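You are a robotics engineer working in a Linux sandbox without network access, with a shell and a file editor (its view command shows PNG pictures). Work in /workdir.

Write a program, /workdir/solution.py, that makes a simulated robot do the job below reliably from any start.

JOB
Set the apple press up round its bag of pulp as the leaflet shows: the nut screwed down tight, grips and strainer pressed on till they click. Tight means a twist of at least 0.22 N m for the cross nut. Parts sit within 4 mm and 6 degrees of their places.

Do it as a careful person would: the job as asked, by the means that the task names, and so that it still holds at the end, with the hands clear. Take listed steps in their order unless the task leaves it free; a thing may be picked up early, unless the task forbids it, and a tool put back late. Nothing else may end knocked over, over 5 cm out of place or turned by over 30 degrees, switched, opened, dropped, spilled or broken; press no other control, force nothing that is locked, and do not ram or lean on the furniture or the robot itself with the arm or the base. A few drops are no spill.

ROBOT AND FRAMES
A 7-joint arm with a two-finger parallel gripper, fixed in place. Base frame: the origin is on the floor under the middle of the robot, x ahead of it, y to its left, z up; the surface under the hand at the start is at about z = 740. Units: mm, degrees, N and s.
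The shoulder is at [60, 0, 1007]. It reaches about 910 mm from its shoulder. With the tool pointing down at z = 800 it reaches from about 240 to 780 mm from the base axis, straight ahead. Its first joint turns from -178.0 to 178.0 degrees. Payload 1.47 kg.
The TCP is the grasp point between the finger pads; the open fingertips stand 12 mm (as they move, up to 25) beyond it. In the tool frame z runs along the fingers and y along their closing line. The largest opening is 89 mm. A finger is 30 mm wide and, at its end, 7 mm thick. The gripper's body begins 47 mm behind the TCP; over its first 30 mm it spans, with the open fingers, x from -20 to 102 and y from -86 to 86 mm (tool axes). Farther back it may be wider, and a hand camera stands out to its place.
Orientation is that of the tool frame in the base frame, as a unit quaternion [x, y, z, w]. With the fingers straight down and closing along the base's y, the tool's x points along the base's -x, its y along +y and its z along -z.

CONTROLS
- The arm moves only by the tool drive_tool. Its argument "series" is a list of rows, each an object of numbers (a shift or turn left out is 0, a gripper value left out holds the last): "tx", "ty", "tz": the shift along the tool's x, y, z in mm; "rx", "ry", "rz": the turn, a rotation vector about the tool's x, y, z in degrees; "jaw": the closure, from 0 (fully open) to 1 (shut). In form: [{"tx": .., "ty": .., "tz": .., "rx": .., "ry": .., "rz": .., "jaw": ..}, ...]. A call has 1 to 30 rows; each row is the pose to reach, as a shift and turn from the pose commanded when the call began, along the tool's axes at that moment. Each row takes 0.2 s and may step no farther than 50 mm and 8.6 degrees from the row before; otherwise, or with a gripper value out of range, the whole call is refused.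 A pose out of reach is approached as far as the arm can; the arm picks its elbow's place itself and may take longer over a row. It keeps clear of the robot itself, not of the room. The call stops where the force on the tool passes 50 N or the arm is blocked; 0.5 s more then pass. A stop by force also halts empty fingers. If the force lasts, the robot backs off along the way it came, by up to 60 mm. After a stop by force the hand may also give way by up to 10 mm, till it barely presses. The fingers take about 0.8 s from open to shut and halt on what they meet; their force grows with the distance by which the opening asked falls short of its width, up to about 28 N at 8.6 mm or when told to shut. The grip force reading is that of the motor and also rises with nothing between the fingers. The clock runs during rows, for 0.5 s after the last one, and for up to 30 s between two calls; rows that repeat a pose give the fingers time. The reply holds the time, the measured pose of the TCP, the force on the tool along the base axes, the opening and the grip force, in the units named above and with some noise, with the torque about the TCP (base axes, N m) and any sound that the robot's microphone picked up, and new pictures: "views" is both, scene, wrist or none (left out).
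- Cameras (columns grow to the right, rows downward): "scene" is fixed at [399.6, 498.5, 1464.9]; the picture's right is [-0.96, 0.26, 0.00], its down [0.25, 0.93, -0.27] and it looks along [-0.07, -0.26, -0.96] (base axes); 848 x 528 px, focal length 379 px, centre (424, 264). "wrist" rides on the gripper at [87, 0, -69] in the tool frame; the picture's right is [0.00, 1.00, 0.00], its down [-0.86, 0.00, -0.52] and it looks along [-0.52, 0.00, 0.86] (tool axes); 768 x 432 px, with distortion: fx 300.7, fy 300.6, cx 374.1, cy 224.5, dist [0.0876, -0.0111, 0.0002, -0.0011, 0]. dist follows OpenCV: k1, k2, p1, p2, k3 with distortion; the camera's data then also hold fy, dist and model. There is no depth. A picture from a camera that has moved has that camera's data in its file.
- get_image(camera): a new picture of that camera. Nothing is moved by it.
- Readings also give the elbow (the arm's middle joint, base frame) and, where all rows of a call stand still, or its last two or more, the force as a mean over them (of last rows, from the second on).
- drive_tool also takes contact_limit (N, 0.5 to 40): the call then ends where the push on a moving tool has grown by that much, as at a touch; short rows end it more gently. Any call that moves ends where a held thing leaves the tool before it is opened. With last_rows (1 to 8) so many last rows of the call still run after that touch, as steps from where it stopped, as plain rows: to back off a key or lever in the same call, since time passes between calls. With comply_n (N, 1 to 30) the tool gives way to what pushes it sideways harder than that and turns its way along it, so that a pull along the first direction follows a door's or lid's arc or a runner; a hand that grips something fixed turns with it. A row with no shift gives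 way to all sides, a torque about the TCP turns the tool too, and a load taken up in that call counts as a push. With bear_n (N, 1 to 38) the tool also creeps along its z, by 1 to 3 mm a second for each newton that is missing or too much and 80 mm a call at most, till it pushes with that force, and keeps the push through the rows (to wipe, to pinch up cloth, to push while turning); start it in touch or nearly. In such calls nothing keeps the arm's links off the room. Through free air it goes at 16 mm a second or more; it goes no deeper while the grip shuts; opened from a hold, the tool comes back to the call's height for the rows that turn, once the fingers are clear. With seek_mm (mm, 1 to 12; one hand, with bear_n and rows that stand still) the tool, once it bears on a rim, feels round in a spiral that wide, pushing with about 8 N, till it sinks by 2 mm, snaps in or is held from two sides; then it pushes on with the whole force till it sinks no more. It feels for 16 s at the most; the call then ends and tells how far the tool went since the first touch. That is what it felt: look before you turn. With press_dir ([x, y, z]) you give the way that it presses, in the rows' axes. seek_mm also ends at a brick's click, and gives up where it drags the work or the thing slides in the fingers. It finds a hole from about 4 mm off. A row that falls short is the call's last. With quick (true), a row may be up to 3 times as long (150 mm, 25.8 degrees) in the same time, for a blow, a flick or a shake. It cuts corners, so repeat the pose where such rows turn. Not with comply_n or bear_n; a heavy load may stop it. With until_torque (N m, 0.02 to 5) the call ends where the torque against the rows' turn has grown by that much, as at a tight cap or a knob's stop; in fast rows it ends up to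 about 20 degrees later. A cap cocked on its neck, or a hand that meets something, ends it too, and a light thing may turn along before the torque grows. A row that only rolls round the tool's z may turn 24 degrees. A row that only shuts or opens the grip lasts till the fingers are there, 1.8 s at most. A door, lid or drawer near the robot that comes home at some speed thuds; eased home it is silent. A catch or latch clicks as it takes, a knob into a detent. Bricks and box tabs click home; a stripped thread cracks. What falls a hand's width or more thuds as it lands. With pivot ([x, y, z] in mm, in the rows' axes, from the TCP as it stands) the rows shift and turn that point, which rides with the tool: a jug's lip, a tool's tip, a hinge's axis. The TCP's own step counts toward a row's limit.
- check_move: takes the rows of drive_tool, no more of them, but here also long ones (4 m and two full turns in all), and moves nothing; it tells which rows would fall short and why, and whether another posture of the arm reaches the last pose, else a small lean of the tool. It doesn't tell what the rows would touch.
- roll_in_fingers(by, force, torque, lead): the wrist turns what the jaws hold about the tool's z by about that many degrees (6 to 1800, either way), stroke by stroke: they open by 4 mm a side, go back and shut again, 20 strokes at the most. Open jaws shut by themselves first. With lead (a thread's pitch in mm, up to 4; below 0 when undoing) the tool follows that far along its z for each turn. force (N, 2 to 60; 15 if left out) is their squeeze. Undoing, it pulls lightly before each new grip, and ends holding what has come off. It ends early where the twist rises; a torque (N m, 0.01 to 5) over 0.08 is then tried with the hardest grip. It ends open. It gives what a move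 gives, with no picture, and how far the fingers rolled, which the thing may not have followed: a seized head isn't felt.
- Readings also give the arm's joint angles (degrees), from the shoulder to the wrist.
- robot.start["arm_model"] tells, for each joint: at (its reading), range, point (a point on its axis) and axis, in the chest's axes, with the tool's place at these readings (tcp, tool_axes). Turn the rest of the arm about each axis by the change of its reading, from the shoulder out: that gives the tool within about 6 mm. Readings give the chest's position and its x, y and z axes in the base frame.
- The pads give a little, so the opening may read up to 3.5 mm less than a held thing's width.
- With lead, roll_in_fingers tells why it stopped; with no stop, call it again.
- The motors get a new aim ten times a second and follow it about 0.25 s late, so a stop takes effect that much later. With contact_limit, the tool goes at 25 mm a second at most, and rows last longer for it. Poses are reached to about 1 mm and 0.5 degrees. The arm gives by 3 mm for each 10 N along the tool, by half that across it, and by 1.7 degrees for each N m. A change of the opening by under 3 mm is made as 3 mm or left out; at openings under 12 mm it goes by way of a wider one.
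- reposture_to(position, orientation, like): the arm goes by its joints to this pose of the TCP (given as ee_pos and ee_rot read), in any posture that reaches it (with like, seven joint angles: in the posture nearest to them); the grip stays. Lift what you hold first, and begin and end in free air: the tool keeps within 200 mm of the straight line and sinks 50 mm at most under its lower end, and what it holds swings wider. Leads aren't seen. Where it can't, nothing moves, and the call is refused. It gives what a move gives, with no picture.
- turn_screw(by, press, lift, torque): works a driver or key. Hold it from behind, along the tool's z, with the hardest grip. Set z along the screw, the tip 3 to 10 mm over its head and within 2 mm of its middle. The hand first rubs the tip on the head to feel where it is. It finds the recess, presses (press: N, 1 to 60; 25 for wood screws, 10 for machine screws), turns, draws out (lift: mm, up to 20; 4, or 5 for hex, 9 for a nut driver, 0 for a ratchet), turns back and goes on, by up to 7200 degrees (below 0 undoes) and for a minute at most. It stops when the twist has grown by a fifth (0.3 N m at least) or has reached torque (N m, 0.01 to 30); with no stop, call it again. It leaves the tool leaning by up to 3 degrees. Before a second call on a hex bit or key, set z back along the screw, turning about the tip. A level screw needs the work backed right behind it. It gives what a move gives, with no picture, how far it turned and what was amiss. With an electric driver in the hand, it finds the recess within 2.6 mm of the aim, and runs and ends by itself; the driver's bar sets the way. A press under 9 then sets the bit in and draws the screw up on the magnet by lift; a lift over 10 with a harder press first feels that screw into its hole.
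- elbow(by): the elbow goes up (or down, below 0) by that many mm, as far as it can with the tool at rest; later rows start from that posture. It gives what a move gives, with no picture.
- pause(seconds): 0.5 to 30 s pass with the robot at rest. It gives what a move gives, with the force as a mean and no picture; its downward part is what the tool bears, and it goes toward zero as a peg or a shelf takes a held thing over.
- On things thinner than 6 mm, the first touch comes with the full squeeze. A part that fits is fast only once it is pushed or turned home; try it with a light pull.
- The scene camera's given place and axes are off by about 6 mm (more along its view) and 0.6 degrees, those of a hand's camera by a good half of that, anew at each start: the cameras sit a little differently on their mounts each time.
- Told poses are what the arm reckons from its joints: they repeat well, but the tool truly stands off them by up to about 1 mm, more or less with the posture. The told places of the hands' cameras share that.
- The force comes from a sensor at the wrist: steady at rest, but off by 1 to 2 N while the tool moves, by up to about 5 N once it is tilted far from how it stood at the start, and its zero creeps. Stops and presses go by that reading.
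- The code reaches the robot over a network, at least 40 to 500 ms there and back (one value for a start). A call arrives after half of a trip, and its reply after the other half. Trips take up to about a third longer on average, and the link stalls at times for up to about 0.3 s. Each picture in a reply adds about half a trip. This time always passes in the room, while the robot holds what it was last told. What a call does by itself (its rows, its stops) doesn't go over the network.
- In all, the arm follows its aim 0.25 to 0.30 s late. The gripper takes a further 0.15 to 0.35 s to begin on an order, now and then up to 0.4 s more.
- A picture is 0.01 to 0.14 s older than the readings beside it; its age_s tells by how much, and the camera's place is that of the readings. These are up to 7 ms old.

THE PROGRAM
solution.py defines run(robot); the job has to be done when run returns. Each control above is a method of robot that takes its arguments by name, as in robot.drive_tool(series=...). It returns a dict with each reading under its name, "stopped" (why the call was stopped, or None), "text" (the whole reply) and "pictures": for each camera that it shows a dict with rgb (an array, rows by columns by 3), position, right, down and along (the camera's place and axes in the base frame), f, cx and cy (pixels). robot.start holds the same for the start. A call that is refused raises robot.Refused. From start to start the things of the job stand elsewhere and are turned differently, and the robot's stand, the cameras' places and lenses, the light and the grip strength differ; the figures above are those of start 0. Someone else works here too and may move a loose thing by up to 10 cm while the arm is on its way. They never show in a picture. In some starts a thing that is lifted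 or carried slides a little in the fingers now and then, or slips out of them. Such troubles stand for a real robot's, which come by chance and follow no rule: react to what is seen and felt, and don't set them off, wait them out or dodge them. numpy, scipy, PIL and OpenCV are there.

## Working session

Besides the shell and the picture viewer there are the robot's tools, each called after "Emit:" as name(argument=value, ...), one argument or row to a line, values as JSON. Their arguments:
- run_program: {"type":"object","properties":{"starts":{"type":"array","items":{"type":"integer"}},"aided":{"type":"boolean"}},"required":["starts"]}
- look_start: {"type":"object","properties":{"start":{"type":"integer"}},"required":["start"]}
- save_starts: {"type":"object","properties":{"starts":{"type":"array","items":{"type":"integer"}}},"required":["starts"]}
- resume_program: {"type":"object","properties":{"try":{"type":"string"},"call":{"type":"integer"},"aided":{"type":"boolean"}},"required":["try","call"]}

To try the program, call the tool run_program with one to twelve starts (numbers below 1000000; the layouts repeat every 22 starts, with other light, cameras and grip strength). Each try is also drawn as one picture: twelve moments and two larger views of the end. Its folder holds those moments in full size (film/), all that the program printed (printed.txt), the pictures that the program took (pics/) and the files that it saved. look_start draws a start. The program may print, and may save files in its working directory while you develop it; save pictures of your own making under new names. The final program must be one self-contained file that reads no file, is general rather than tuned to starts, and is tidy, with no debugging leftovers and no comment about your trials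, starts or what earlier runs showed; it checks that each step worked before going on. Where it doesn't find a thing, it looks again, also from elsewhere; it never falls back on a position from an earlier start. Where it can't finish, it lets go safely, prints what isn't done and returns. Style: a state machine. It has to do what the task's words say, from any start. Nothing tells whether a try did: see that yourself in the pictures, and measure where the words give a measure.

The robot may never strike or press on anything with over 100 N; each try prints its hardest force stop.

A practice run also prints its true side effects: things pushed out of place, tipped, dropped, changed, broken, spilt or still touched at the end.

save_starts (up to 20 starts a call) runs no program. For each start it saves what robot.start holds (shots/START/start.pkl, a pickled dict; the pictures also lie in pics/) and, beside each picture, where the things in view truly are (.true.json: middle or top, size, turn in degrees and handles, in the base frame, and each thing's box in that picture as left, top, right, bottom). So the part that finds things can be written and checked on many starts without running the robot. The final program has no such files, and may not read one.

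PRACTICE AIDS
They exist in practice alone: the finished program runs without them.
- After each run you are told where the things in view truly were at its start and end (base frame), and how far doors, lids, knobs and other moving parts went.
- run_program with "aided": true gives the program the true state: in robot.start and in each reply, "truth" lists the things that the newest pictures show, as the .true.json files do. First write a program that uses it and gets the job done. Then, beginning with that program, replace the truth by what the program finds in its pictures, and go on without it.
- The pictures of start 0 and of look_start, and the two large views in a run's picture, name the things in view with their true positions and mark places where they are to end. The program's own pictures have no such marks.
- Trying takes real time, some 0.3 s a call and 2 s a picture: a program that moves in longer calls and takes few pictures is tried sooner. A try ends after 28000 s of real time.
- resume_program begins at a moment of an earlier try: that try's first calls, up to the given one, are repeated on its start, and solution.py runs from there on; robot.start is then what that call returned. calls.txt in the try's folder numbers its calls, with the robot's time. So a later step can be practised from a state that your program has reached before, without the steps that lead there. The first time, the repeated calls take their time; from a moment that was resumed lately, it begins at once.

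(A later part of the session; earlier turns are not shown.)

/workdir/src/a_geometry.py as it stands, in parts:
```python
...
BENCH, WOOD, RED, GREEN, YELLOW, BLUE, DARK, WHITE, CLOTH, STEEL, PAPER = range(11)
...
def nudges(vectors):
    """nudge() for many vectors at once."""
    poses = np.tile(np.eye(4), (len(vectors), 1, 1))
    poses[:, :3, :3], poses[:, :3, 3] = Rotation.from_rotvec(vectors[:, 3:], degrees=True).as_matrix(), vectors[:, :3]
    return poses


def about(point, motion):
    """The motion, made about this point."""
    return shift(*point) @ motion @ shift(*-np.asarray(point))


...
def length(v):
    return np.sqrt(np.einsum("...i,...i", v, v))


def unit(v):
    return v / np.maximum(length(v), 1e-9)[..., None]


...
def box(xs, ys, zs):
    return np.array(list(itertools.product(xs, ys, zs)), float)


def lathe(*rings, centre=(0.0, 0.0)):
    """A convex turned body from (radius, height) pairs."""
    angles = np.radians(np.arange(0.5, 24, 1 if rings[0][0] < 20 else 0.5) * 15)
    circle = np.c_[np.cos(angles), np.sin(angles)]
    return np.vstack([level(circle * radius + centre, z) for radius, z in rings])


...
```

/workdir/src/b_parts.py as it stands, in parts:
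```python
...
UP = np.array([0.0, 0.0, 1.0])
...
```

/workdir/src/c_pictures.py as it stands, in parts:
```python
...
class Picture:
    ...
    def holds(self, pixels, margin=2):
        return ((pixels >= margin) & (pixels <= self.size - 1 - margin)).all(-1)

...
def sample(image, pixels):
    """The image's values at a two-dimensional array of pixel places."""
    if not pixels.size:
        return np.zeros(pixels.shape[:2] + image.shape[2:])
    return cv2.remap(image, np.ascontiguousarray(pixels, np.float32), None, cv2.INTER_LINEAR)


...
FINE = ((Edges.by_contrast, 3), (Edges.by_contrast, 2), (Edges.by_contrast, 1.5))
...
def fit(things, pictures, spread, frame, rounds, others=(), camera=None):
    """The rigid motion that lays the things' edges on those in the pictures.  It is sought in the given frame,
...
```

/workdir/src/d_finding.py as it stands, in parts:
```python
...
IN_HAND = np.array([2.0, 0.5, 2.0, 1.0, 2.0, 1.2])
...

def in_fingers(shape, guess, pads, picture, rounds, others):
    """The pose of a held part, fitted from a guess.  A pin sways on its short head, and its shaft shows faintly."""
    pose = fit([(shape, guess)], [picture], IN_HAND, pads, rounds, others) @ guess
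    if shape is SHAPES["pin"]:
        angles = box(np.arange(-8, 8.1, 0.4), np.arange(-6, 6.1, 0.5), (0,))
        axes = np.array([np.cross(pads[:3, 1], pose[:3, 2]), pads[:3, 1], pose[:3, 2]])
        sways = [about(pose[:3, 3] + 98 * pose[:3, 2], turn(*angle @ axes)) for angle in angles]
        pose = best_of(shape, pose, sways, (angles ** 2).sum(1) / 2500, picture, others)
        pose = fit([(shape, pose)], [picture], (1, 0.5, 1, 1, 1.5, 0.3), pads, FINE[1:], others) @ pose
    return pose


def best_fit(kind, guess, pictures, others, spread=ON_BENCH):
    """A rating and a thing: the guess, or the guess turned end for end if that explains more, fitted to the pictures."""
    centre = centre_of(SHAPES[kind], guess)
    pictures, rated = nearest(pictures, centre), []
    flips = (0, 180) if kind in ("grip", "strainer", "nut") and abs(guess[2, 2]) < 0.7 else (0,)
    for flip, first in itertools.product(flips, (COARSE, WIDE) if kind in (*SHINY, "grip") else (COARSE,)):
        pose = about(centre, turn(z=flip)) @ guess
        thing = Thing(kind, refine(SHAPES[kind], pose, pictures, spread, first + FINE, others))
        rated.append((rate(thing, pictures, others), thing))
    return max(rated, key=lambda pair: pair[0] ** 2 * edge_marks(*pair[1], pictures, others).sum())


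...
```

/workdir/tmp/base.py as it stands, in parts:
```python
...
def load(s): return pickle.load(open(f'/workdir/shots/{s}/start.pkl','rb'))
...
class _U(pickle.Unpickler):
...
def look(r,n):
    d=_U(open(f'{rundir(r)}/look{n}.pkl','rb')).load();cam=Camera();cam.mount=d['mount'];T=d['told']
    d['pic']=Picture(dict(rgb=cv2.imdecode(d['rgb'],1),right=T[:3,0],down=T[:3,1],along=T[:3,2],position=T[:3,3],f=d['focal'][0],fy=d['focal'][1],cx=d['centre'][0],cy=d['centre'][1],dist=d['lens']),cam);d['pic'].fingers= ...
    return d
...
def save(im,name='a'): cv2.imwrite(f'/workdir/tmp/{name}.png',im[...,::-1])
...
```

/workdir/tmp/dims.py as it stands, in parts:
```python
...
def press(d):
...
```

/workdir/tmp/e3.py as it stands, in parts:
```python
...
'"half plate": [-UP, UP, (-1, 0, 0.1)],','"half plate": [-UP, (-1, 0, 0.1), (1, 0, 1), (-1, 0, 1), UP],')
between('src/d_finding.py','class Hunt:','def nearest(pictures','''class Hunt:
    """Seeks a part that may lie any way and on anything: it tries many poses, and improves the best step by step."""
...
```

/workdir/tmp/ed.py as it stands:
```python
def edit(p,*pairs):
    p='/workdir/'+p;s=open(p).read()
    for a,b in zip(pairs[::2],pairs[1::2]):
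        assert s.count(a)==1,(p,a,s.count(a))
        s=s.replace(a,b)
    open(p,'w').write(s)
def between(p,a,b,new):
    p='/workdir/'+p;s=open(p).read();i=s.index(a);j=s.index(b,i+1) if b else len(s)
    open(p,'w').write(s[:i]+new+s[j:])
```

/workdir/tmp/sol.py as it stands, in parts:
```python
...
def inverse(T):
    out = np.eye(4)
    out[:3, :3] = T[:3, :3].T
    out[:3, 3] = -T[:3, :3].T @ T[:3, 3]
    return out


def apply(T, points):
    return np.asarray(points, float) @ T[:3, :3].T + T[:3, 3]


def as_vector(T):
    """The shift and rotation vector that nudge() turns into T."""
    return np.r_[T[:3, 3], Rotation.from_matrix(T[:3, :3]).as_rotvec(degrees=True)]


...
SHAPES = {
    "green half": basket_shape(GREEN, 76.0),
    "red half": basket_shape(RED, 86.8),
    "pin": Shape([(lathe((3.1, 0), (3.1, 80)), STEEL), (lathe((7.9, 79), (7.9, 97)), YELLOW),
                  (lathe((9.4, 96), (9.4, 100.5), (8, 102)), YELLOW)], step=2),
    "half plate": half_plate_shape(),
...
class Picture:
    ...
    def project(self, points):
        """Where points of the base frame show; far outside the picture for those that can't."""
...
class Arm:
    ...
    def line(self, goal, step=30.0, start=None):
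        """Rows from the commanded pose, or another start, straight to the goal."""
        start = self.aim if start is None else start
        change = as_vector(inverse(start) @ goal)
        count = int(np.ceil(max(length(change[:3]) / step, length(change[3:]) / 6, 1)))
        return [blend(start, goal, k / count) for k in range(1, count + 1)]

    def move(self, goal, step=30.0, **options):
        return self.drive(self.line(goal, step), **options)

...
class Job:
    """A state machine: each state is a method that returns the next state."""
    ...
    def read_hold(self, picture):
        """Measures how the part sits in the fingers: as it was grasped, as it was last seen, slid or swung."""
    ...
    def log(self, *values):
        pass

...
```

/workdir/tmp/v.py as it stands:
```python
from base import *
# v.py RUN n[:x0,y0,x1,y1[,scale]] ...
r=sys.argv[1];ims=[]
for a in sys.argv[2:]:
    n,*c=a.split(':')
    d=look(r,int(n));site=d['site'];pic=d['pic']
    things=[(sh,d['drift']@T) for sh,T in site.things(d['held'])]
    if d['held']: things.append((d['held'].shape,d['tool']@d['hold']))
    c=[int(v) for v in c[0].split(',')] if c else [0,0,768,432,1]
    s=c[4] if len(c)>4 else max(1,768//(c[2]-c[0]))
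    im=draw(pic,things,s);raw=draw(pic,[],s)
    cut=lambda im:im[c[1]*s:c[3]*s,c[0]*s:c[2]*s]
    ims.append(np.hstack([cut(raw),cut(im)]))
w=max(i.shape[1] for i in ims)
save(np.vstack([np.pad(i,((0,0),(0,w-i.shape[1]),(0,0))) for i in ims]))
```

```bash
cd /workdir/tmp && OMP_NUM_THREADS=1 python3 v.py 035_start116 206:230,120,530,340,2 211:230,60,530,280,2 238:230,120,530,340,2 245:230,60,530,280,2 && python3 - <<'E'
from base import *
for n in (194,198,202,206,211,217,229,236,238,245,260,264):
    d=look('035_start116',n);P=inverse(d['site'].press.pose)
    print(n,[(t['name'][:5],apply(P,np.array(t['centre'])).round(1),t['yaw'],t['tilt']) for t in d.get('truth',[]) if 'basket' in t['name']])
print(as_vector(d['site'].press.pose))
E
sed -n 30,54p ../src/b_parts.py; grep -n '"pin"' ../src/b_parts.py
```

```text
194 [('green', array([ 37.6,  -1. , 122.5]), -90.0, 0), ('red b', array([-38.4,   1.1, 122.5]), 90.0, 0), ('baske', array([ -0.3,  99.1, 128.5]), -29.0, 0), ('baske', array([-44. , 301.1,  54.5]), -119.0, 86)]
198 [('green', array([ 37.6,  -1. , 122.5]), -90.0, 0), ('red b', array([-38.4,   1.1, 122.5]), 90.0, 0), ('baske', array([ -0.3,  99.1, 128.5]), -29.0, 0), ('baske', array([  -1.5, -117.9,  222.5]), -104.0, 21)]
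202 [('green', array([ 37.6,  -1. , 122.5]), -90.0, 0), ('red b', array([-38.4,   1.1, 122.5]), 90.0, 0), ('baske', array([ -0.3,  99.1, 128.5]), -29.0, 0), ('baske', array([  -0.5, -100.9,  217.5]), -104.0, 0)]
206 [('green', array([ 37.6,  -1. , 122.5]), -90.0, 0), ('red b', array([-38.4,   1.1, 122.5]), 90.0, 0), ('baske', array([ -0.3,  99.1, 128.5]), -29.0, 0), ('baske', array([   0.5, -109.9,  217.5]), -104.0, 11)]
211 [('green', array([ 37.6,   0. , 122.5]), -91.0, 0), ('red b', array([-40.4,   3.1, 122.5]), 89.0, 0), ('baske', array([  0.7, 100.1, 128.5]), -30.0, 1), ('baske', array([   0.5, -112.9,  129.5]), -101.0, 9)]
217 [('green', array([ 37.6,   0. , 122.5]), -91.0, 0), ('red b', array([-40.4,   3.1, 122.5]), 89.0, 0), ('baske', array([  0.7, 100.1, 128.5]), -30.0, 1), ('baske', array([   0.5, -112.9,  129.5]), -101.0, 9)]
229 [('green', array([ 37.6,   0. , 122.5]), -91.0, 0), ('red b', array([-40.4,   3.1, 122.5]), 89.0, 0), ('baske', array([  0.7, 100.1, 128.5]), -30.0, 1), ('baske', array([   0.5, -112.9,  129.5]), -101.0, 9)]
236 [('green', array([ 37.6,   0. , 122.5]), -91.0, 0), ('red b', array([-40.4,   3.1, 122.5]), 89.0, 0), ('baske', array([  0.7, 100.1, 128.5]), -30.0, 1), ('baske', array([  -0.5, -112.9,  177.5]), -109.0, 8)]
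238 [('green', array([ 37.6,   0. , 122.5]), -91.0, 0), ('red b', array([-40.4,   3.1, 122.5]), 89.0, 0), ('baske', array([  0.7, 100.1, 128.5]), -30.0, 1), ('baske', array([  -1.5, -103.9,  221.5]), -138.0, 7)]
245 [('green', array([ 38.6,   3. , 122.5]), -91.0, 0), ('red b', array([-42.4,   7.1, 122.5]), 87.0, 0), ('baske', array([  0.7, 102.1, 128.5]), -32.0, 3), ('baske', array([  -4.5, -110.9,  130.5]), -141.0, 10)]
260 [('green', array([ 38.6,   3. , 122.5]), -91.0, 0), ('red b', array([-42.4,   7.1, 122.5]), 87.0, 0), ('baske', array([  0.7, 102.1, 128.5]), -32.0, 3), ('baske', array([  -4.5, -110.9,  130.5]), -141.0, 10)]
264 [('green', array([ 38.6,   3. , 122.5]), -91.0, 0), ('red b', array([-42.4,   7.1, 122.5]), 87.0, 0), ('baske', array([  0.7, 102.1, 128.5]), -32.0, 3), ('baske', array([  -4.5, -110.9,  130.5]), -141.0, 10)]
[535.37  47.94 739.46   0.     0.     0.07]
        solids += [(sector(89.4, 100.2, a, a + 10, TRAY_Z - 1, TRAY_Z + 0.4) * [side, side, 1], colour)
                   for a in range(-60, 60, 10)]
    return Shape(solids, marks, step=5)


def feet_shape():
    return Shape([(apply(turn(z=a), corners), DARK) for a in (45, 135, 225, 315)
                  for corners in (box((112, 152), (-13, 13), (0, 10)), box((90, 128), (-8, 8), (5, 64)))], step=8)


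def basket_shape(colour, lug_top):
    solids = [(sector(76.7, 84, 16.3 * k - 6.6, 16.3 * k + 6.6, 0, 105), WOOD) for k in range(-5, 6)]
    solids.append((box((71, 80), (-5.8, 5.8), (82, 105)), WOOD))
    solids += [(sector(84, 86, a, a + 11, low, low + 21), colour)
               for a in range(-88, 88, 11) for low in (15.5, 65.5)]
    marks = []
    for side in (1, -1):
        web = np.array([[4, 85.5], [22, 82.5], [6.8, 104.2], [4, 100]]) * [1, side]
        solids += [(lathe((8, lug_top - 10), (8, lug_top), centre=(0, PIN_Y * side)), colour),
                   (prism(web, lug_top - 10, lug_top), colour)]
        marks.append(ring(5.0, lug_top, (0, PIN_Y * side)))
    return Shape(solids, marks, step=4)


def notched_bar(reach, low, high, underneath):
95:RACK_HOLES, RACK_SEATS = (-55.0, 0.0, 55.0), {"pin": 4.0, "strainer": 31.0}
99:    "pin": Shape([(lathe((3.1, 0), (3.1, 80)), STEEL), (lathe((7.9, 79), (7.9, 97)), YELLOW),
136:         "grip": [-UP, (1, 0, 0), UP], "dish": [-UP, (1, 0, 0), (0, 1, 0), UP], "pin": [(1, 0, 0)], "strainer": [(1, 0, 0), UP]}
137:USUAL_SIDES = {"nut": 2, "grip": 2, "pin": 0, "strainer": 0}
```

View /workdir/tmp/a.png

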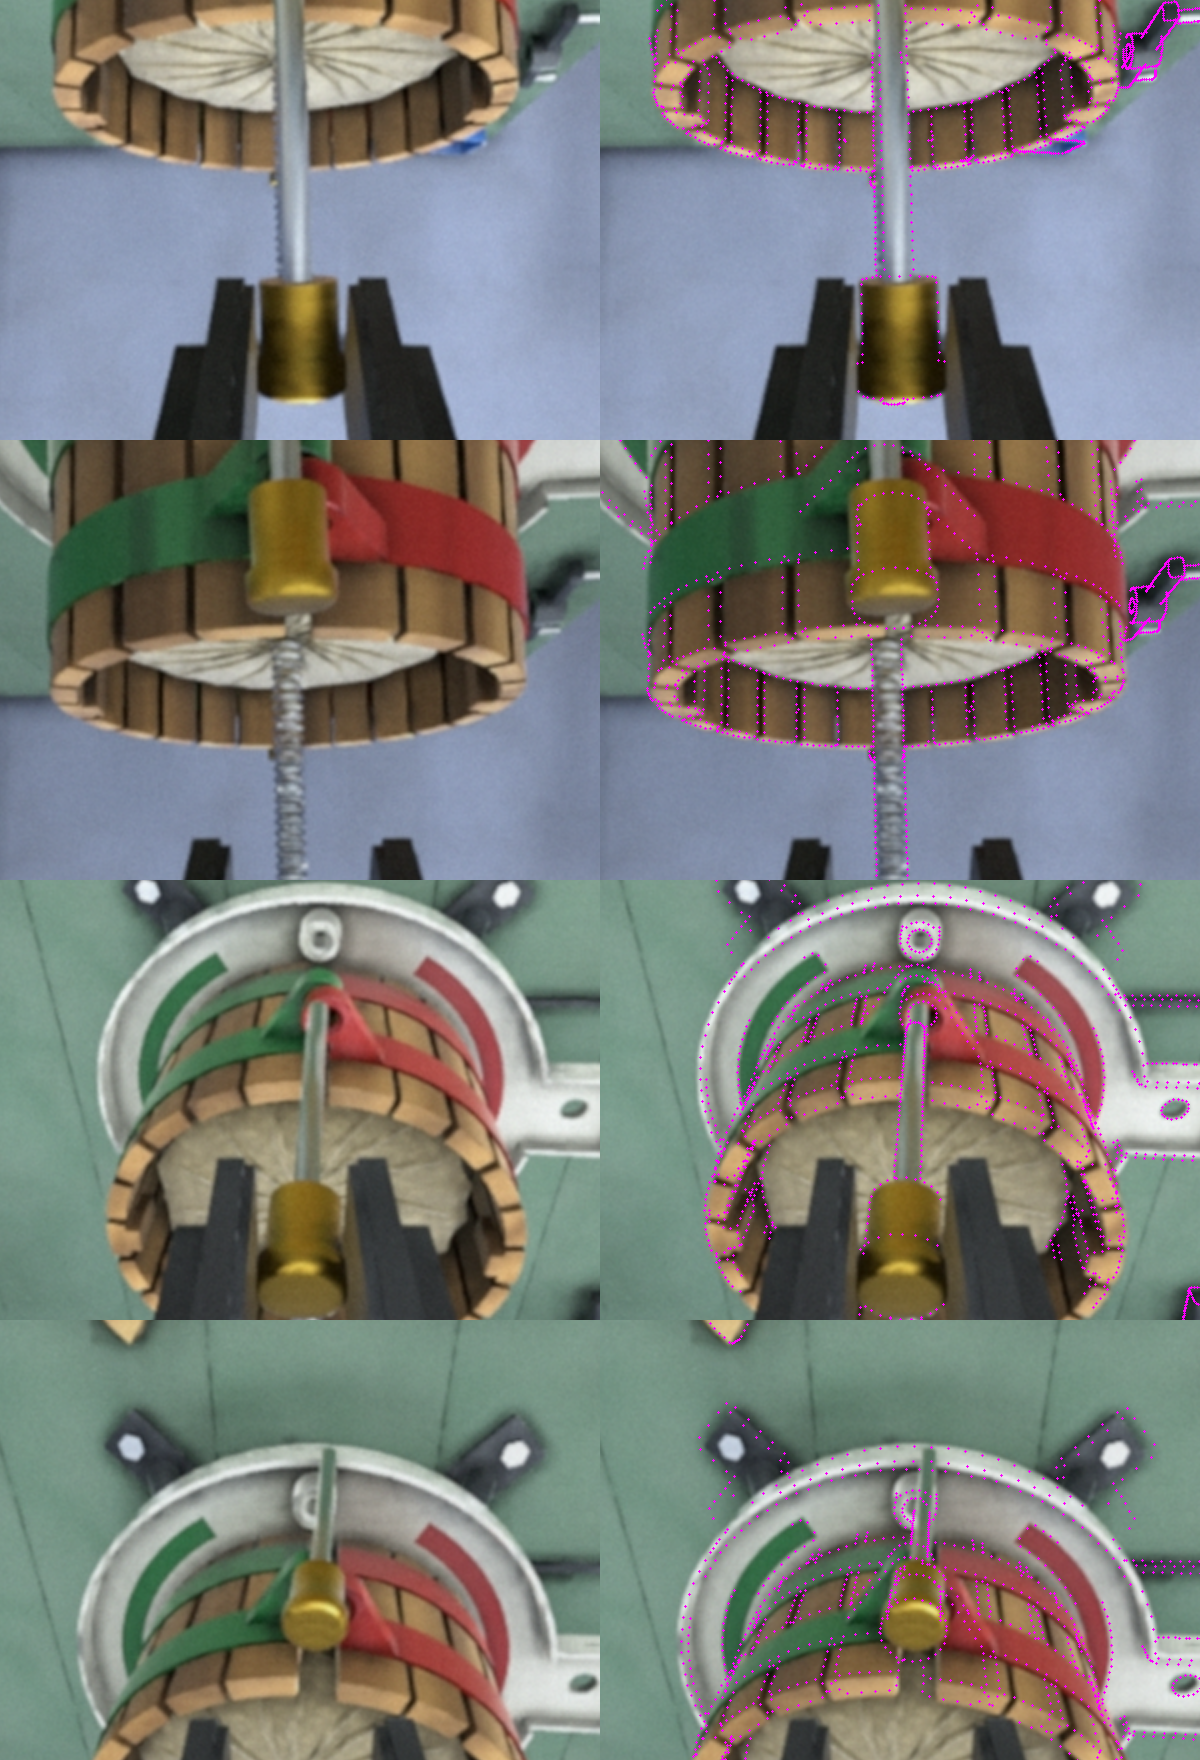

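```bash
cd /workdir/tmp && OMP_NUM_THREADS=1 python3 v.py 035_start116 194:320,10,440,330,2 && cp a.png a1.png && for n in 198 202 206; do OMP_NUM_THREADS=1 python3 v.py 035_start116 $n:320,10,440,330,2; cp a.png a$n.png; done; python3 -c "
import cv2,numpy as np
cv2.imwrite('a.png',np.hstack([cv2.imread(f) for f in ('a1.png','a198.png','a202.png','a206.png')]))"; sed -n 99,100p ../src/b_parts.py; sed -n 1,28p ../src/b_parts.py
```

```text
    "pin": Shape([(lathe((3.1, 0), (3.1, 80)), STEEL), (lathe((7.9, 79), (7.9, 97)), YELLOW),
                  (lathe((9.4, 96), (9.4, 100.5), (8, 102)), YELLOW)], step=2),


# ---------------------------------------------------------------- the press and its parts
# A part's origin lies in its underside as assembled.  The press's origin is on the bench
# under the spindle, with the spout toward -x.

UP = np.array([0.0, 0.0, 1.0])
TRAY_Z, BAG_Z, SPINDLE_Z = 70.0, 150.0, 282.0
CRIB, PIN_Y, PEG_X, HUB_RADIUS, OUTLET_X, DISH_X = 38.0, 100.0, 58.0, 15.0, -138.7, -164.0


def ring(radius, z, centre=(0.0, 0.0), normal=UP):
    return level(arc(radius, centre=centre), z), normal


def press_shape():
    tray, rim = (TRAY_Z - 6, TRAY_Z), (TRAY_Z - 6, TRAY_Z + 12)
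    solids = [(prism(arc(116.7), *tray), WHITE),
              (prism(arc(68), TRAY_Z, BAG_Z - 2), CLOTH),
              (box((-162, -110), (-25, 25), tray), WHITE),
              (box((-162, -159), (-25, 25), rim), WHITE),
              (box((-112.7, -108.7), (-33.7, 33.7), (0, 6)), DARK)]
    solids += [(sector(114, 117, a, a + 10.6, *rim), WHITE) for a in np.arange(32) * 10.5 - 168]
    marks = [ring(6.8, TRAY_Z, (OUTLET_X, 0))]
    for side, colour in ((1, GREEN), (-1, RED)):
        solids += [(box((-162, -113), (22 * side, 25 * side), rim), WHITE),
                   (box((-200, -110), (29.7 * side, 33.7 * side), (0, 6)), DARK),
                   (prism(arc(8.5, centre=(0, PIN_Y * side)), TRAY_Z, TRAY_Z + 20), WHITE)]
```

View /workdir/tmp/a.png

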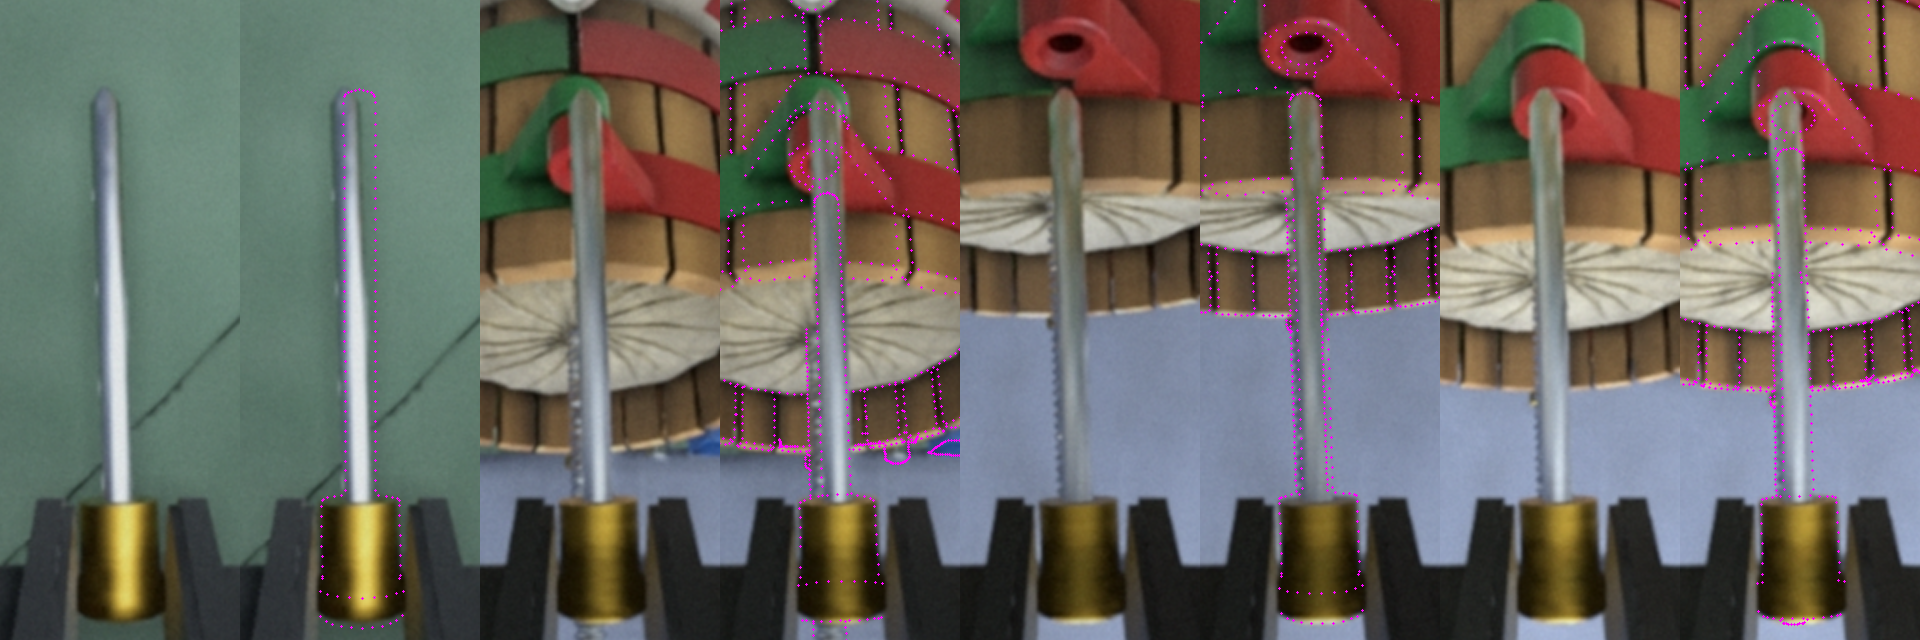

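```bash
cd /workdir && df -h . | tail -1; for r in runs/*; do n=$(ls $r/look*.pkl 2>/dev/null | wc -l); [ $n -gt 0 ] && printf "%s:%s " $(basename $r) $n; done; echo; cat dev/dbg.py | head -80
```

```text
/dev/vda        252G   13G   69G  16% /
018_start0:129 018_start10:80 018_start11:77 018_start2:40 018_start3:104 018_start5:146 018_start7:150 018_start9:89 020_start7:1 023_start44:115 023_start49:21 023_start51:40 023_start54:158 024_start54:3 026_start66:73 026_start67:19 026_start68:97 026_start69:71 026_start70:51 026_start71:73 026_start73:5 026_start74:87 026_start75:28 026_start76:84 026_start77:77 027_start67:104 027_start73:83 027_start78:110 027_start79:131 027_start80:105 027_start81:94 027_start82:97 027_start83:97 027_start84:107 027_start85:93 027_start86:117 027_start87:93 032_start101:132 032_start73:27 032_start78:70 032_start79:55 032_start86:120 032_start88:96 032_start89:78 032_start90:115 032_start91:101 032_start92:113 032_start93:120 032_start94:118 033_start102:47 033_start103:123 033_start104:47 033_start105:83 033_start106:47 033_start107:47 033_start108:47 033_start109:83 033_start110:47 033_start111:47 033_start112:83 033_start113:47 034_start102:168 034_start103:37 034_start104:20 034_start105:166 034_start106:25 034_start107:26 034_start108:21 034_start109:14 034_start110:24 034_start111:30 034_start112:39 034_start113:30 035_start114:142 035_start115:202 035_start116:179 035_start117:180 035_start118:152 035_start119:182 035_start120:194 035_start121:273 035_start122:172 035_start123:171 


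# ================= dev only
import pickle, os, time
np.set_printoptions(suppress=True,linewidth=200)
def _fmt(v):
    if isinstance(v,(float,np.floating)): return '%.2f'%v
    if isinstance(v,np.ndarray): return '['+' '.join('%.1f'%x if np.abs(v).max()>1.001 else '%.2f'%x for x in v.ravel())+']'
    return str(v)
TRUTH=[];LOG=[];SHOTS=[];CALLS=[0]
def _out(s):
    with open('log.txt','a') as f: f.write(s+'\n')
def _log(self,*v): _out('   '+' '.join(_fmt(x) for x in v))
Job.log=_log
class Counting:
    def __init__(s,robot): s._r=robot;s.start=robot.start;s.Refused=robot.Refused;s.clock=0
    def __getattr__(s,name):
        if name.startswith('_'): raise AttributeError(name)
        f=getattr(s._r,name)
        def g(**k):
            CALLS[0]+=1
            try: r=f(**k)
            except s.Refused as e: _out(f'      REFUSED {name} {e}');raise
            s.clock=r.get('clock',s.clock)
            if r.get('truth') and r.get('pictures'): TRUTH[:]=r['truth']
            for key in r:
                if key not in KNOWN and not key.startswith('stopped') and r[key]: _out(f'      {name}.{key}: {str(r[key])[:300]}')
            if r.get('stopped') and 'contact_limit' not in k: _out(f'      STOP {name}: '+r['stopped'])
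            return r
        return g
KNOWN={'stops so far','the tool went since the first touch',"joints allow a turn about the tool's z of",'mean force','stopped','text','taken','truth','pictures','clock','ee_pos','ee_rot','wrist_force','torque','width','grasp_force','joint angles','elbow','chest position','chest axes'}
def _state(job):
    ids={id(v):k for k,v in SHAPES.items()}
    d={k:v for k,v in job.__dict__.items() if k not in('robot','arm','planner','steps','survey')}
    return dict(d=d,left=len(job.steps),camera=job.arm.camera,aim=job.arm.aim,calls=CALLS[0])
class _P(pickle.Pickler):
    def persistent_id(s,o):
        if isinstance(o,Shape):
            for k,v in SHAPES.items():
                if v is o: return k
            if o is FEET: return 'feet'
        if isinstance(o,type) and o.__name__ in globals() and o.__module__==__name__: return 'class:'+o.__name__
class _Dummy:
    survey=plan=carry=None
class _U(pickle.Unpickler):
    def find_class(s,m,n): return _Dummy if m=='__main__' else super().find_class(m,n)
    def persistent_load(s,k): return globals()[k[6:]] if k.startswith('class:') else FEET if k=='feet' else SHAPES[k]
def _dump(o,name):
    with open(name,'wb') as f: _P(f,2).dump(o)
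def _load(name): return _U(open(name,'rb')).load()
def _wrap_state(name):
    f=getattr(Job,name)
    def g(self):
        _out(f'{name} #{CALLS[0]} t{self.robot.clock:.0f} w{time.time()-T0:.0f}'+(f' ODD {self.arm.joints}' if abs(self.arm.joints[2])>15 else ''))
        if name in SAVE_AT and self.site:
            _dump(_state(self),f'st{CALLS[0]}.pkl' if name!='recover' else f'st{CALLS[0]}r.pkl')
            if STOP(self,name): return None
        try: return f(self)
        except Trouble as e: _out(f'   TROUBLE {e}');raise
        except Exception as e:
            import traceback;_out('   TROUBLE CRASH '+traceback.format_exc());raise
    setattr(Job,name,g)
_look=Arm.look
def _look2(self):
    p=_look(self);j=JOB[0]
    if 1:
        _dump(dict(truth=list(TRUTH),told=p.told,mount=p.camera.mount,tool=self.pose,opening=self.opening,focal=p.focal,centre=p.centre,lens=p.lens,
               rgb=cv2.imencode('.png',p.rgb.astype(np.uint8))[1],site=j.site,held=j.held,hold=j.hold,move=j.move,drift=j.drift),f'look{CALLS[0]}.pkl')
    _out(f'      look {CALLS[0]}')
    return p
Arm.look=_look2
JOB=[None];T0=time.time();SAVE_AT=('plan','spin','lower','press_home','finish','carry','start_thread','recover')
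STOP=lambda job,name:False
RESUME=None;EXTRA=None
def run(robot):
    if 'wrist' not in robot.start.get('pictures',{}): robot.start['pictures']=robot.get_image(camera='wrist')['pictures']
    job=JOB[0]=Job(Counting(robot))
    for n in STATES:
        if hasattr(Job,n): _wrap_state(n)
    if RESUME:
```

```bash
cd /workdir/tmp && cat > pins.py <<'E'
from base import *
out=[]
for rd in sorted(glob.glob('/workdir/runs/03[2-5]*')+glob.glob('/workdir/runs/02[67]*')):
    r=os.path.basename(rd)
    if not os.path.exists(rd+'/log.txt'): continue
    kind=None;ns=[]
    for l in open(rd+'/log.txt'):
        w=l.split()
        if l.startswith('   plan '): kind=w[1]
        if kind=='pin' and w and w[0]=='look': ns.append(int(w[1]))
    for n in ns:
        try: d=_d=__import__('base')._U(open(f'{rd}/look{n}.pkl','rb')).load()
        except Exception as e: continue
        if d['held'] is not None and d['held'].kind=='pin':
            c=apply(d['tool']@d['hold'],SHAPES['pin'].middle)
            t=[t for t in d.get('truth',[]) if t['name']=='basket pin']
            t=min(t,key=lambda t:length(c-t['centre']),default=None)
            if t is not None and length(c-t['centre'])>60: t=None
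            out.append((r,n,t))
pickle.dump(out,open('pins.pkl','wb'))
print(len(out),sum(t is not None for _,_,t in out));print([o for o in out if o[2]][0])
E
OMP_NUM_THREADS=1 python3 pins.py; sed -n '/^class Shape/,$p' ../src/a_geometry.py | head -75
```

```text
187 67
('034_start105', 415, {'name': 'basket pin', 'centre': [504.0, 433.0, 913.0], 'size': [19.0, 19.0, 102.0], 'yaw': -90.0, 'tilt': 1, 'foot_top_z': [862.0, 964.0]})
class Shape:
    """A rigid thing made of convex solids, each (corners, colour), and of marks on its faces,
    each (line, normal).  It knows its edges, what it hides and how far points are from it."""

    def __init__(self, solids, marks=(), step=3.0):
        hulls = [ConvexHull(corners) for corners, _ in solids]
        faces = [np.unique(hull.equations.round(5) + 0.0, axis=0) for hull in hulls]
        self.solids = [(hull.points[hull.vertices], colour) for hull, (_, colour) in zip(hulls, solids)]
        counts = [len(planes) for planes in faces]
        self.stacks = [np.float32([planes for planes in faces if len(planes) == count]) for count in np.unique(counts)]
        self.stack_colours = np.array([colour for _, colour in solids])[np.argsort(counts, kind="stable")]
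        self.palette = sorted({colour for _, colour in solids} - {STEEL}) or [STEEL]
        self.corners = np.vstack([corners for corners, _ in self.solids])
        self.low, self.high = self.corners.min(0), self.corners.max(0)
        self.middle = (self.low + self.high) / 2
        self.radius = length(self.corners - self.middle).max()
        self.hull = ConvexHull(self.corners).equations
        self.balance = np.average([centroid(hull) for hull in hulls], 0, [hull.volume for hull in hulls])
        edges = [edge for hull, (_, colour) in zip(hulls, solids) for edge in self._edges(hull, colour)]
        edges += [(a, b, normal, normal, -1, True) for line, normal in marks for a, b in zip(line, line[1:])]
        self._sample(edges, step)

    @staticmethod
    def _edges(hull, colour):
        for i, (triangle, neighbours) in enumerate(zip(hull.simplices, hull.neighbors)):
            for k, j in enumerate(neighbours):
                one, other = hull.equations[i, :3], hull.equations[j, :3]
                if i < j and one @ other < 0.99995:
                    a, b = hull.points[np.delete(triangle, k)]
                    yield a, b, one, other, colour, one @ other < 0.6

    def _sample(self, edges, step):
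        rows = []
        for a, b, one, other, colour, sharp in edges:
            count = max(1, int(round(length(b - a) / step)))
            for share in (np.arange(count) + 0.5) / count:
                rows.append(np.r_[a + (b - a) * share, unit(b - a), one, other, colour, sharp])
        rows = np.array(rows)
        point, one, other = rows[:, 0:3], rows[:, 6:9], rows[:, 9:12]
        cosine = (one * other).sum(1, keepdims=True)
        bare = np.ones(len(rows), bool)
        for normal, away in ((one, other), (other, one)):
            bare &= self.distance(point + 0.2 * normal - 0.3 * unit(away - cosine * normal)) > 0
        rows = rows[bare]
        self.points, self.tangents = rows[:, 0:3], rows[:, 3:6]
        self.normals = rows[:, 6:12].reshape(-1, 2, 3)
        self.colours, self.sharp = rows[:, 12].astype(int), rows[:, 13] > 0

    def distance(self, points):
        """A lower bound of each point's distance; below 0 inside."""
        points = np.float32([*points.T, np.ones(len(points))])
        return np.min([(planes @ points).max(1).min(0) for planes in self.stacks], 0)

    def lowest(self, ups):
        """The height of the shape's lowest point along each of these directions."""
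        return np.concatenate([[], *((batch @ self.corners.T).min(1) for batch in batches(ups))])

    def first_hit(self, eye, points):
        """For the rays from the eye through the points: the share of the way at which each
        meets the shape (infinite if it doesn't), and the colour that it meets."""
        rays, nearness = np.float32(points - eye).T, []
        for planes in self.stacks:
            heights = (planes @ np.float32([*eye, 1]))[..., None] + 1e-9
            met = planes[..., :3] / -heights @ rays
            enter, leave = met.min(1, where=heights > 0, initial=1e9), met.max(1, where=heights < 0, initial=0)
            nearness.extend(np.where(enter > leave, enter, 0))
        with np.errstate(divide="ignore"):
            return 1 / np.max(nearness, 0), self.stack_colours[np.argmax(nearness, 0)]
```

```bash
cd /workdir/tmp && cat > tpin.py <<'E'
from base import *
import types
data=pickle.load(open('pins.pkl','rb'))
part=int(sys.argv[1]);data=[x for x in data if x[2]] if part==0 else [x for x in data if not x[2]][(part-1)*60:part*60]
tiles=[];errs=[]
for r,n,t in data:
    d=look(r,n);j=Job.__new__(Job);j.site,j.held,j.hold,j.move,j.drift=d['site'],d['held'],d['hold'],d['move'],d['drift']
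    j.held.shape=SHAPES['pin'];j.first_hold=inverse(j.move.pick);j.arm=types.SimpleNamespace(pose=d['tool'])
    if np.allclose(j.hold,j.first_hold): j.hold=j.first_hold
    L=[];j.log=lambda *v:L.append(v)
    try: j.read_hold(d['pic'])
    except Trouble: pass
    pose=d['tool']@j.hold;pic=d['pic']
    e=(apply(pose,SHAPES['pin'].middle)-t['centre'])@d['tool'][:3,:3] if t else np.zeros(3)
    tilt=np.degrees(np.arccos(pose[2,2]))
    errs.append([*e,tilt-t['tilt'] if t else 0])
    if t and (length(e)>2.2 or abs(errs[-1][3])>2.2): print(r,n,np.round(errs[-1],1),round(L[-1][1],2),L[-1][2],L[-1][3].round(1))
    px=pic.project(apply(pose,np.array([[0,0,0.],[0,0,79]])));c=px[0].round().astype(int)
    im=np.pad(pic.rgb.astype(np.uint8),((60,60),(60,60),(0,0)))[c[1]+60-30:c[1]+60+30,c[0]+60-20:c[0]+60+20]
    im=cv2.resize(im,None,fx=3,fy=3,interpolation=cv2.INTER_CUBIC)
    if im.shape!=(180,120,3): im=np.zeros((180,120,3),np.uint8)
    q=((px[0]-c+[20.5,30.5])*3).astype(int)
    for s in(-1,1): cv2.line(im,(q[0]+s*22,q[1]),(q[0]+s*45,q[1]),(255,0,255),1)
    cv2.line(im,(q[0],q[1]-15),(q[0],q[1]-35),(255,0,255),1)
    cv2.putText(im,f'{r[-3:]}:{n}',(2,175),0,0.4,(255,255,0));tiles.append(im)
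errs=np.array(errs);print('mean',errs.mean(0),'rms',np.sqrt((errs**2).mean(0)),'max',np.abs(errs).max(0))
tiles+=[tiles[0]*0]*(-len(tiles)%14)
save(np.vstack([np.hstack(tiles[i:i+14]) for i in range(0,len(tiles),14)]),f'p{part}')
E
time OMP_NUM_THREADS=1 python3 tpin.py 0
```

```text
034_start105 474 [-1.   0.   2.8 -2.5] 0.64 0 [-0.5 -0.1 -0.2 -0.   3.3  0.7]
034_start105 478 [-1.6 -0.9  2.7 -3. ] 0.48 0 [-1.2 -0.2  0.2 -0.3  3.7  1.4]
034_start105 495 [-1.4 -0.2  2.4 -1.1] 0.66 0 [-0.7 -0.   1.2 -0.5 -1.4  0.8]
034_start105 533 [-5.9 -0.2  6.  -3.6] 0.56 0.05 [-2.2  0.1  4.5 -1.7 -3.9  1. ]
034_start105 537 [-2.2  0.1  0.6 -0.1] 0.8 0 [ 0.1  0.1  1.  -1.5 -1.2  1.7]
034_start105 541 [-2.1 -0.8  1.6 -0.7] 0.74 0 [ 0.1  0.1  1.4 -1.7 -1.1  1.3]
035_start114 167 [ 1.2 -0.5  0.8  3.9] 0.64 0.06 [-1.5 -0.   1.1 -0.3  4.8  0.1]
035_start114 194 [ 2.1 -0.   0.8  2.9] 0.72 0 [-0.  -0.  -0.2 -0.1  4.1 -0. ]
035_start115 134 [ 2.1 -0.3  0.5  3.2] 0.73 0 [-0.1  0.1 -0.2 -1.1  4.1 -0.1]
035_start115 159 [ 2.4 -0.3  0.4  2.2] 0.62 0 [-0.2  0.2 -0.3 -2.   4.  -0.1]
035_start116 133 [ 2.7 -0.4 -0.   2.6] 0.68 0 [-0.4 -0.  -0.6 -0.9  4.4 -0. ]
035_start116 159 [ 2.4 -0.2  0.3  2.7] 0.63 0 [-0.2  0.1 -0.7 -0.4  3.3 -0.1]
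035_start116 194 [-11.9  -0.9  12.4 -21.8] 0.48 0.06 [  1.7  -0.2   1.7   1.5 -21.9  -0.8]
035_start116 202 [-7.1  0.7  8.4 11.2] 0.49 0.06 [  0.6   0.    2.1   0.9 -12.1  -0.7]
035_start116 206 [-6.   1.   6.9 -8.4] 0.62 0.03 [ 0.5  0.1  1.9  1.  -9.3 -0.9]
035_start116 236 [-3.3 -0.4 -0.4 -6. ] 0.64 0 [ 1.5  0.2  1.2 -3.8  3.2 -0. ]
035_start116 238 [-3.4 -0.4 -0.4 -5.5] 0.7 0 [ 1.   0.   0.5 -4.2  4.7  0.1]
035_start118 169 [ 1.2 -0.1  1.4  4. ] 0.69 0.05 [-1.7  0.   0.3 -0.5  4.9  0. ]
035_start118 195 [-4.1  0.2  5.6 -5.7] 0.6 0 [-1.6 -0.   1.7  0.1 -7.8  0.3]
035_start118 203 [-1.5  0.5  3.1 -2.9] 0.71 0 [ 0.5 -0.   0.6  0.  -5.6 -0. ]
035_start118 207 [-1.8  0.2  2.6 -2.8] 0.71 0.03 [-0.2 -0.  -0.  -0.  -5.5  0.1]
035_start120 210 [-1.7  0.7  1.6 -0.3] 0.79 0 [ 0.1  0.1  2.4  1.4 -0.3 -0.7]
035_start120 213 [-2.5 -0.2  2.2  0.1] 0.77 0.03 [-0.6 -0.   3.   1.3 -0.2 -0.7]
035_start121 506 [ 1.5 -0.4 -0.2  2.4] 0.78 0 [-0.1 -0.  -1.  -0.9  3.9  0. ]
035_start121 540 [-1.1 -0.   2.   0.1] 0.75 0.03 [-0.6  2.2  1.8 15.6 -0.5 -0.5]
035_start121 587 [-7.2 -0.3  6.9 -3.6] 0.75 0.05 [-5.6 -0.1  5.1 -0.6 -0.7  0.7]
035_start121 591 [-0.8 -0.4  1.1 -2.6] 0.66 0 [-0.3  0.  -0.4 -0.8  0.5  0.7]
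035_start121 601 [-1.5 -0.6  2.2 -2.8] 0.7 0 [-0.1  0.1  0.7 -0.7 -0.1  0.7]
035_start123 100 [-1.8 -1.5 -0.3 -1. ] 0.68 0 [ 0.2 -0.  -0.7 -0.   0.8  0.1]
035_start123 123 [ 2.1 -0.8  0.6  1.9] 0.64 0 [ 0.1  0.   0.1 -1.3  2.7 -0.2]
035_start123 183 [-2.9 -1.7  2.2 -0.7] 0.61 0 [-1.3  0.1  0.2 -0.4 -1.3 -0.4]
035_start123 187 [-3.  -0.1  2.5 -0.6] 0.69 0 [-0.8 -0.2 -0.1 -0.  -3.3 -0.5]
035_start123 190 [-2.4 -0.7  2.5 -0.6] 0.72 0 [-0.7 -0.2 -0.1 -0.1 -3.5 -0.5]
mean [-1.31 -0.23  1.4  -0.74] rms [2.69 0.53 2.68 3.75] max [11.88  1.69 12.36 21.76]
real	0m52.361s
user	0m51.871s
sys	0m1.430s
```

View /workdir/tmp/p0.png

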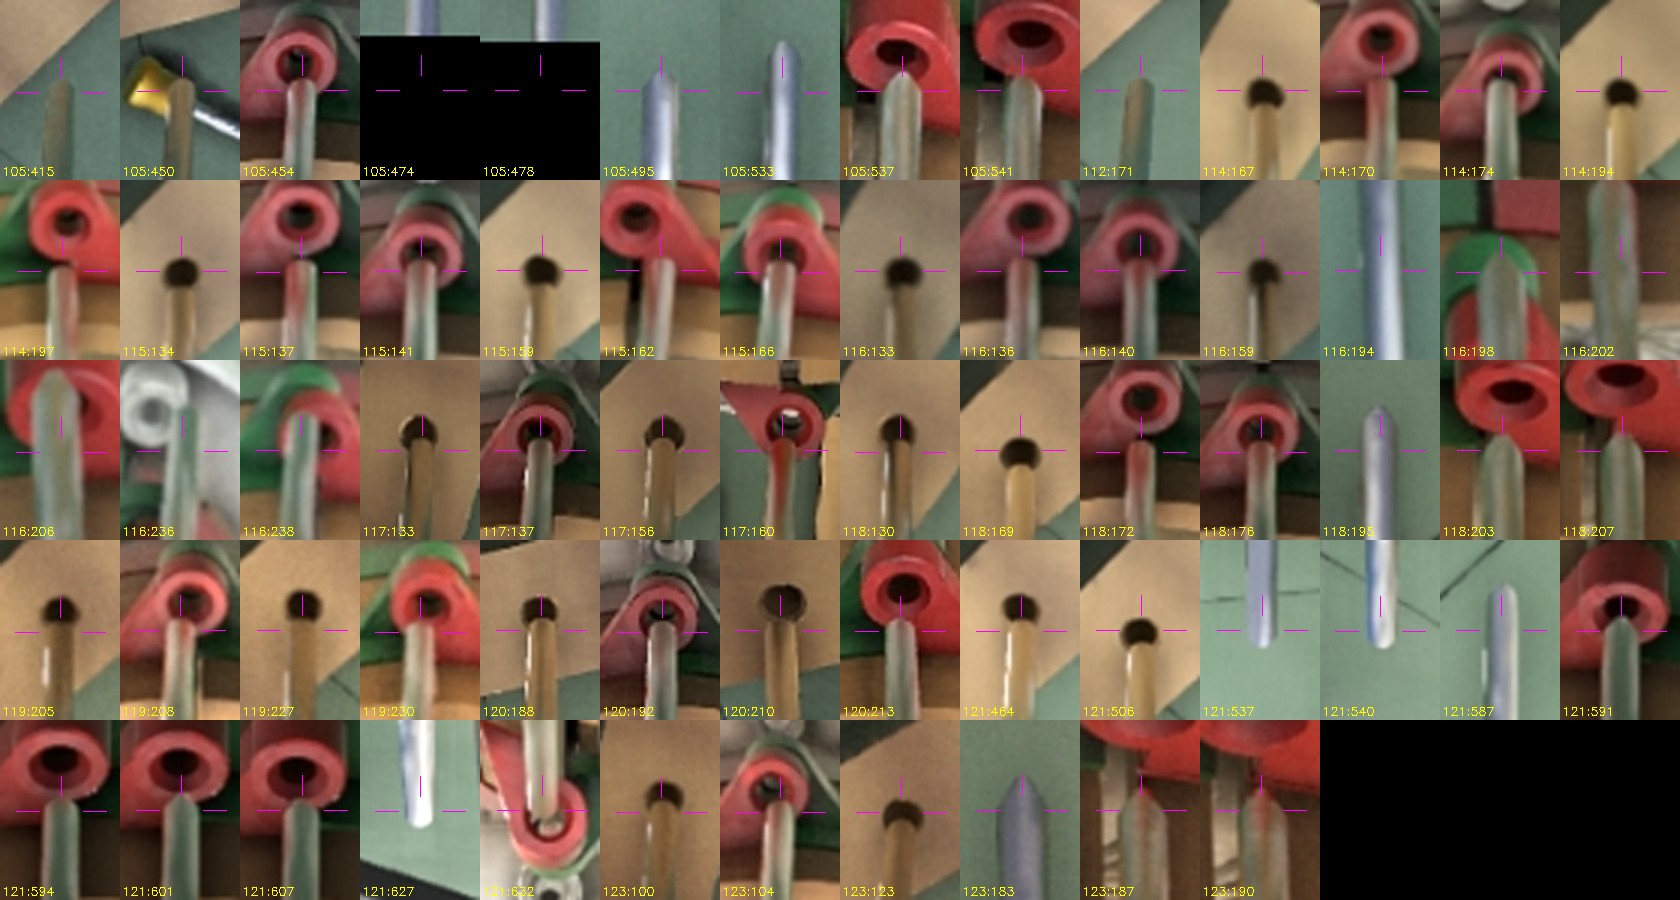

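```bash
cd /workdir/tmp && cat ed.py && python3 - <<'E'
from ed import *
edit('b_parts.py','(lathe((3.1, 0), (3.1, 80)), STEEL)','(lathe((1, 0), (3.1, 7), (3.1, 80)), STEEL)')
between('d_finding.py','def in_fingers(','def best_fit(','''def swayed(pose, across, picture):
    """A pin's pose, swayed about its head so that the picture has edges along its shaft up to its point and no further."""
    angles = box(np.arange(-24, 24.1, 0.5), np.arange(-6, 6.1, 0.5), (0,))
    axes = np.array([np.cross(across, pose[:3, 2]), across, pose[:3, 2]])
    poses = about(apply(pose, 98 * UP), nudges(np.c_[0 * angles, angles[:, [1, 0, 2]] @ axes])) @ pose
    heights = np.r_[0, 1.5, 3, 5, 7:76:4]
    middles = poses[:, None, :3, 3] + heights[:, None] * poses[:, None, :3, 2]
    sideways = unit(np.cross(poses[:, None, :3, 2], middles - picture.pose[:3, 3])) * np.interp(heights, (0, 7), (1, 3.1))[:, None]
    smooth, merits = cv2.GaussianBlur(picture.rgb, (0, 0), 0.6), -np.minimum((angles ** 2).sum(1) / PRIOR, CAP)
    for side in (1, -1):
        line = picture.project(middles + side * sideways)
        pixels, steps = (line[:, 1:] + line[:, :-1]) / 2, np.diff(line, axis=1)
        normals = REACH * unit(steps)[..., ::-1] * [1, -1]
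        contrast = length(sample(smooth, pixels + normals) - sample(smooth, pixels - normals))
        merits += ((np.sqrt(np.minimum(contrast / SAT, 1)) - BASE) * length(steps) * picture.holds(pixels, 3)).sum(1)
    return poses[merits.argmax()]


PRIOR, CAP, REACH, SAT, BASE = eval(os.environ.get("PP", "12, 8, 1.2, 30, 0.55"))


def in_fingers(shape, guess, pads, picture, rounds, others):
    """The pose of a held part, fitted from a guess."""
    pose = fit([(shape, guess)], [picture], IN_HAND, pads, rounds, others) @ guess
    if shape is SHAPES["pin"]:
        pose = swayed(pose, pads[:3, 1], picture)
        pose = fit([(shape, pose)], [picture], (0.5, 0.5, 0.5, 1, 0.5, 0.3), pads, FINE[1:], others) @ pose
    return pose


''')
E
head -20 ../src/a_geometry.py; grep -n "def nudges" -A8 ../src/a_geometry.py; grep -n "def about" -A5 ../src/a_geometry.py;  grep -n "def box" -A4 ../src/a_geometry.py; grep -n "def holds" -A4 ../src/c_pictures.py
```

```text
def edit(p,*pairs):
    p='/workdir/'+p;s=open(p).read()
    for a,b in zip(pairs[::2],pairs[1::2]):
        assert s.count(a)==1,(p,a,s.count(a))
        s=s.replace(a,b)
    open(p,'w').write(s)
def between(p,a,b,new):
    p='/workdir/'+p;s=open(p).read();i=s.index(a);j=s.index(b,i+1) if b else len(s)
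    open(p,'w').write(s[:i]+new+s[j:])
"""Sets the apple press up round its bag of pulp, in the leaflet's order.

Lengths are in mm and angles in degrees; a pose is a 4 x 4 matrix in the base frame.
"""
import itertools

import cv2
import numpy as np
from scipy.ndimage import minimum_filter1d
from scipy.spatial import ConvexHull
from scipy.spatial.transform import Rotation

BENCH_Z = 740.0
BENCH, WOOD, RED, GREEN, YELLOW, BLUE, DARK, WHITE, CLOTH, STEEL, PAPER = range(11)


class Trouble(Exception):
    """A step didn't go as it should."""


40:def nudges(vectors):
41-    """nudge() for many vectors at once."""
42-    poses = np.tile(np.eye(4), (len(vectors), 1, 1))
43-    poses[:, :3, :3], poses[:, :3, 3] = Rotation.from_rotvec(vectors[:, 3:], degrees=True).as_matrix(), vectors[:, :3]
44-    return poses
45-
46-
47-def about(point, motion):
48-    """The motion, made about this point."""
47:def about(point, motion):
48-    """The motion, made about this point."""
49-    return shift(*point) @ motion @ shift(*-np.asarray(point))
50-
51-
52-def inverse(T):
122:def box(xs, ys, zs):
123-    return np.array(list(itertools.product(xs, ys, zs)), float)
124-
125-
126-def lathe(*rings, centre=(0.0, 0.0)):
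75:    def holds(self, pixels, margin=2):
76-        return ((pixels >= margin) & (pixels <= self.size - 1 - margin)).all(-1)
77-
78-    def on_level(self, pixels, z):
79-        """The points at height z that show at these pixels."""Traceback (most recent call last):
  File "<stdin>", line 2, in <module>
  File "/workdir/tmp/ed.py", line 2, in edit
    p='/workdir/'+p;s=open(p).read()
                      ~~~~^^^
FileNotFoundError: [Errno 2] No such file or directory: '/workdir/b_parts.py'
```

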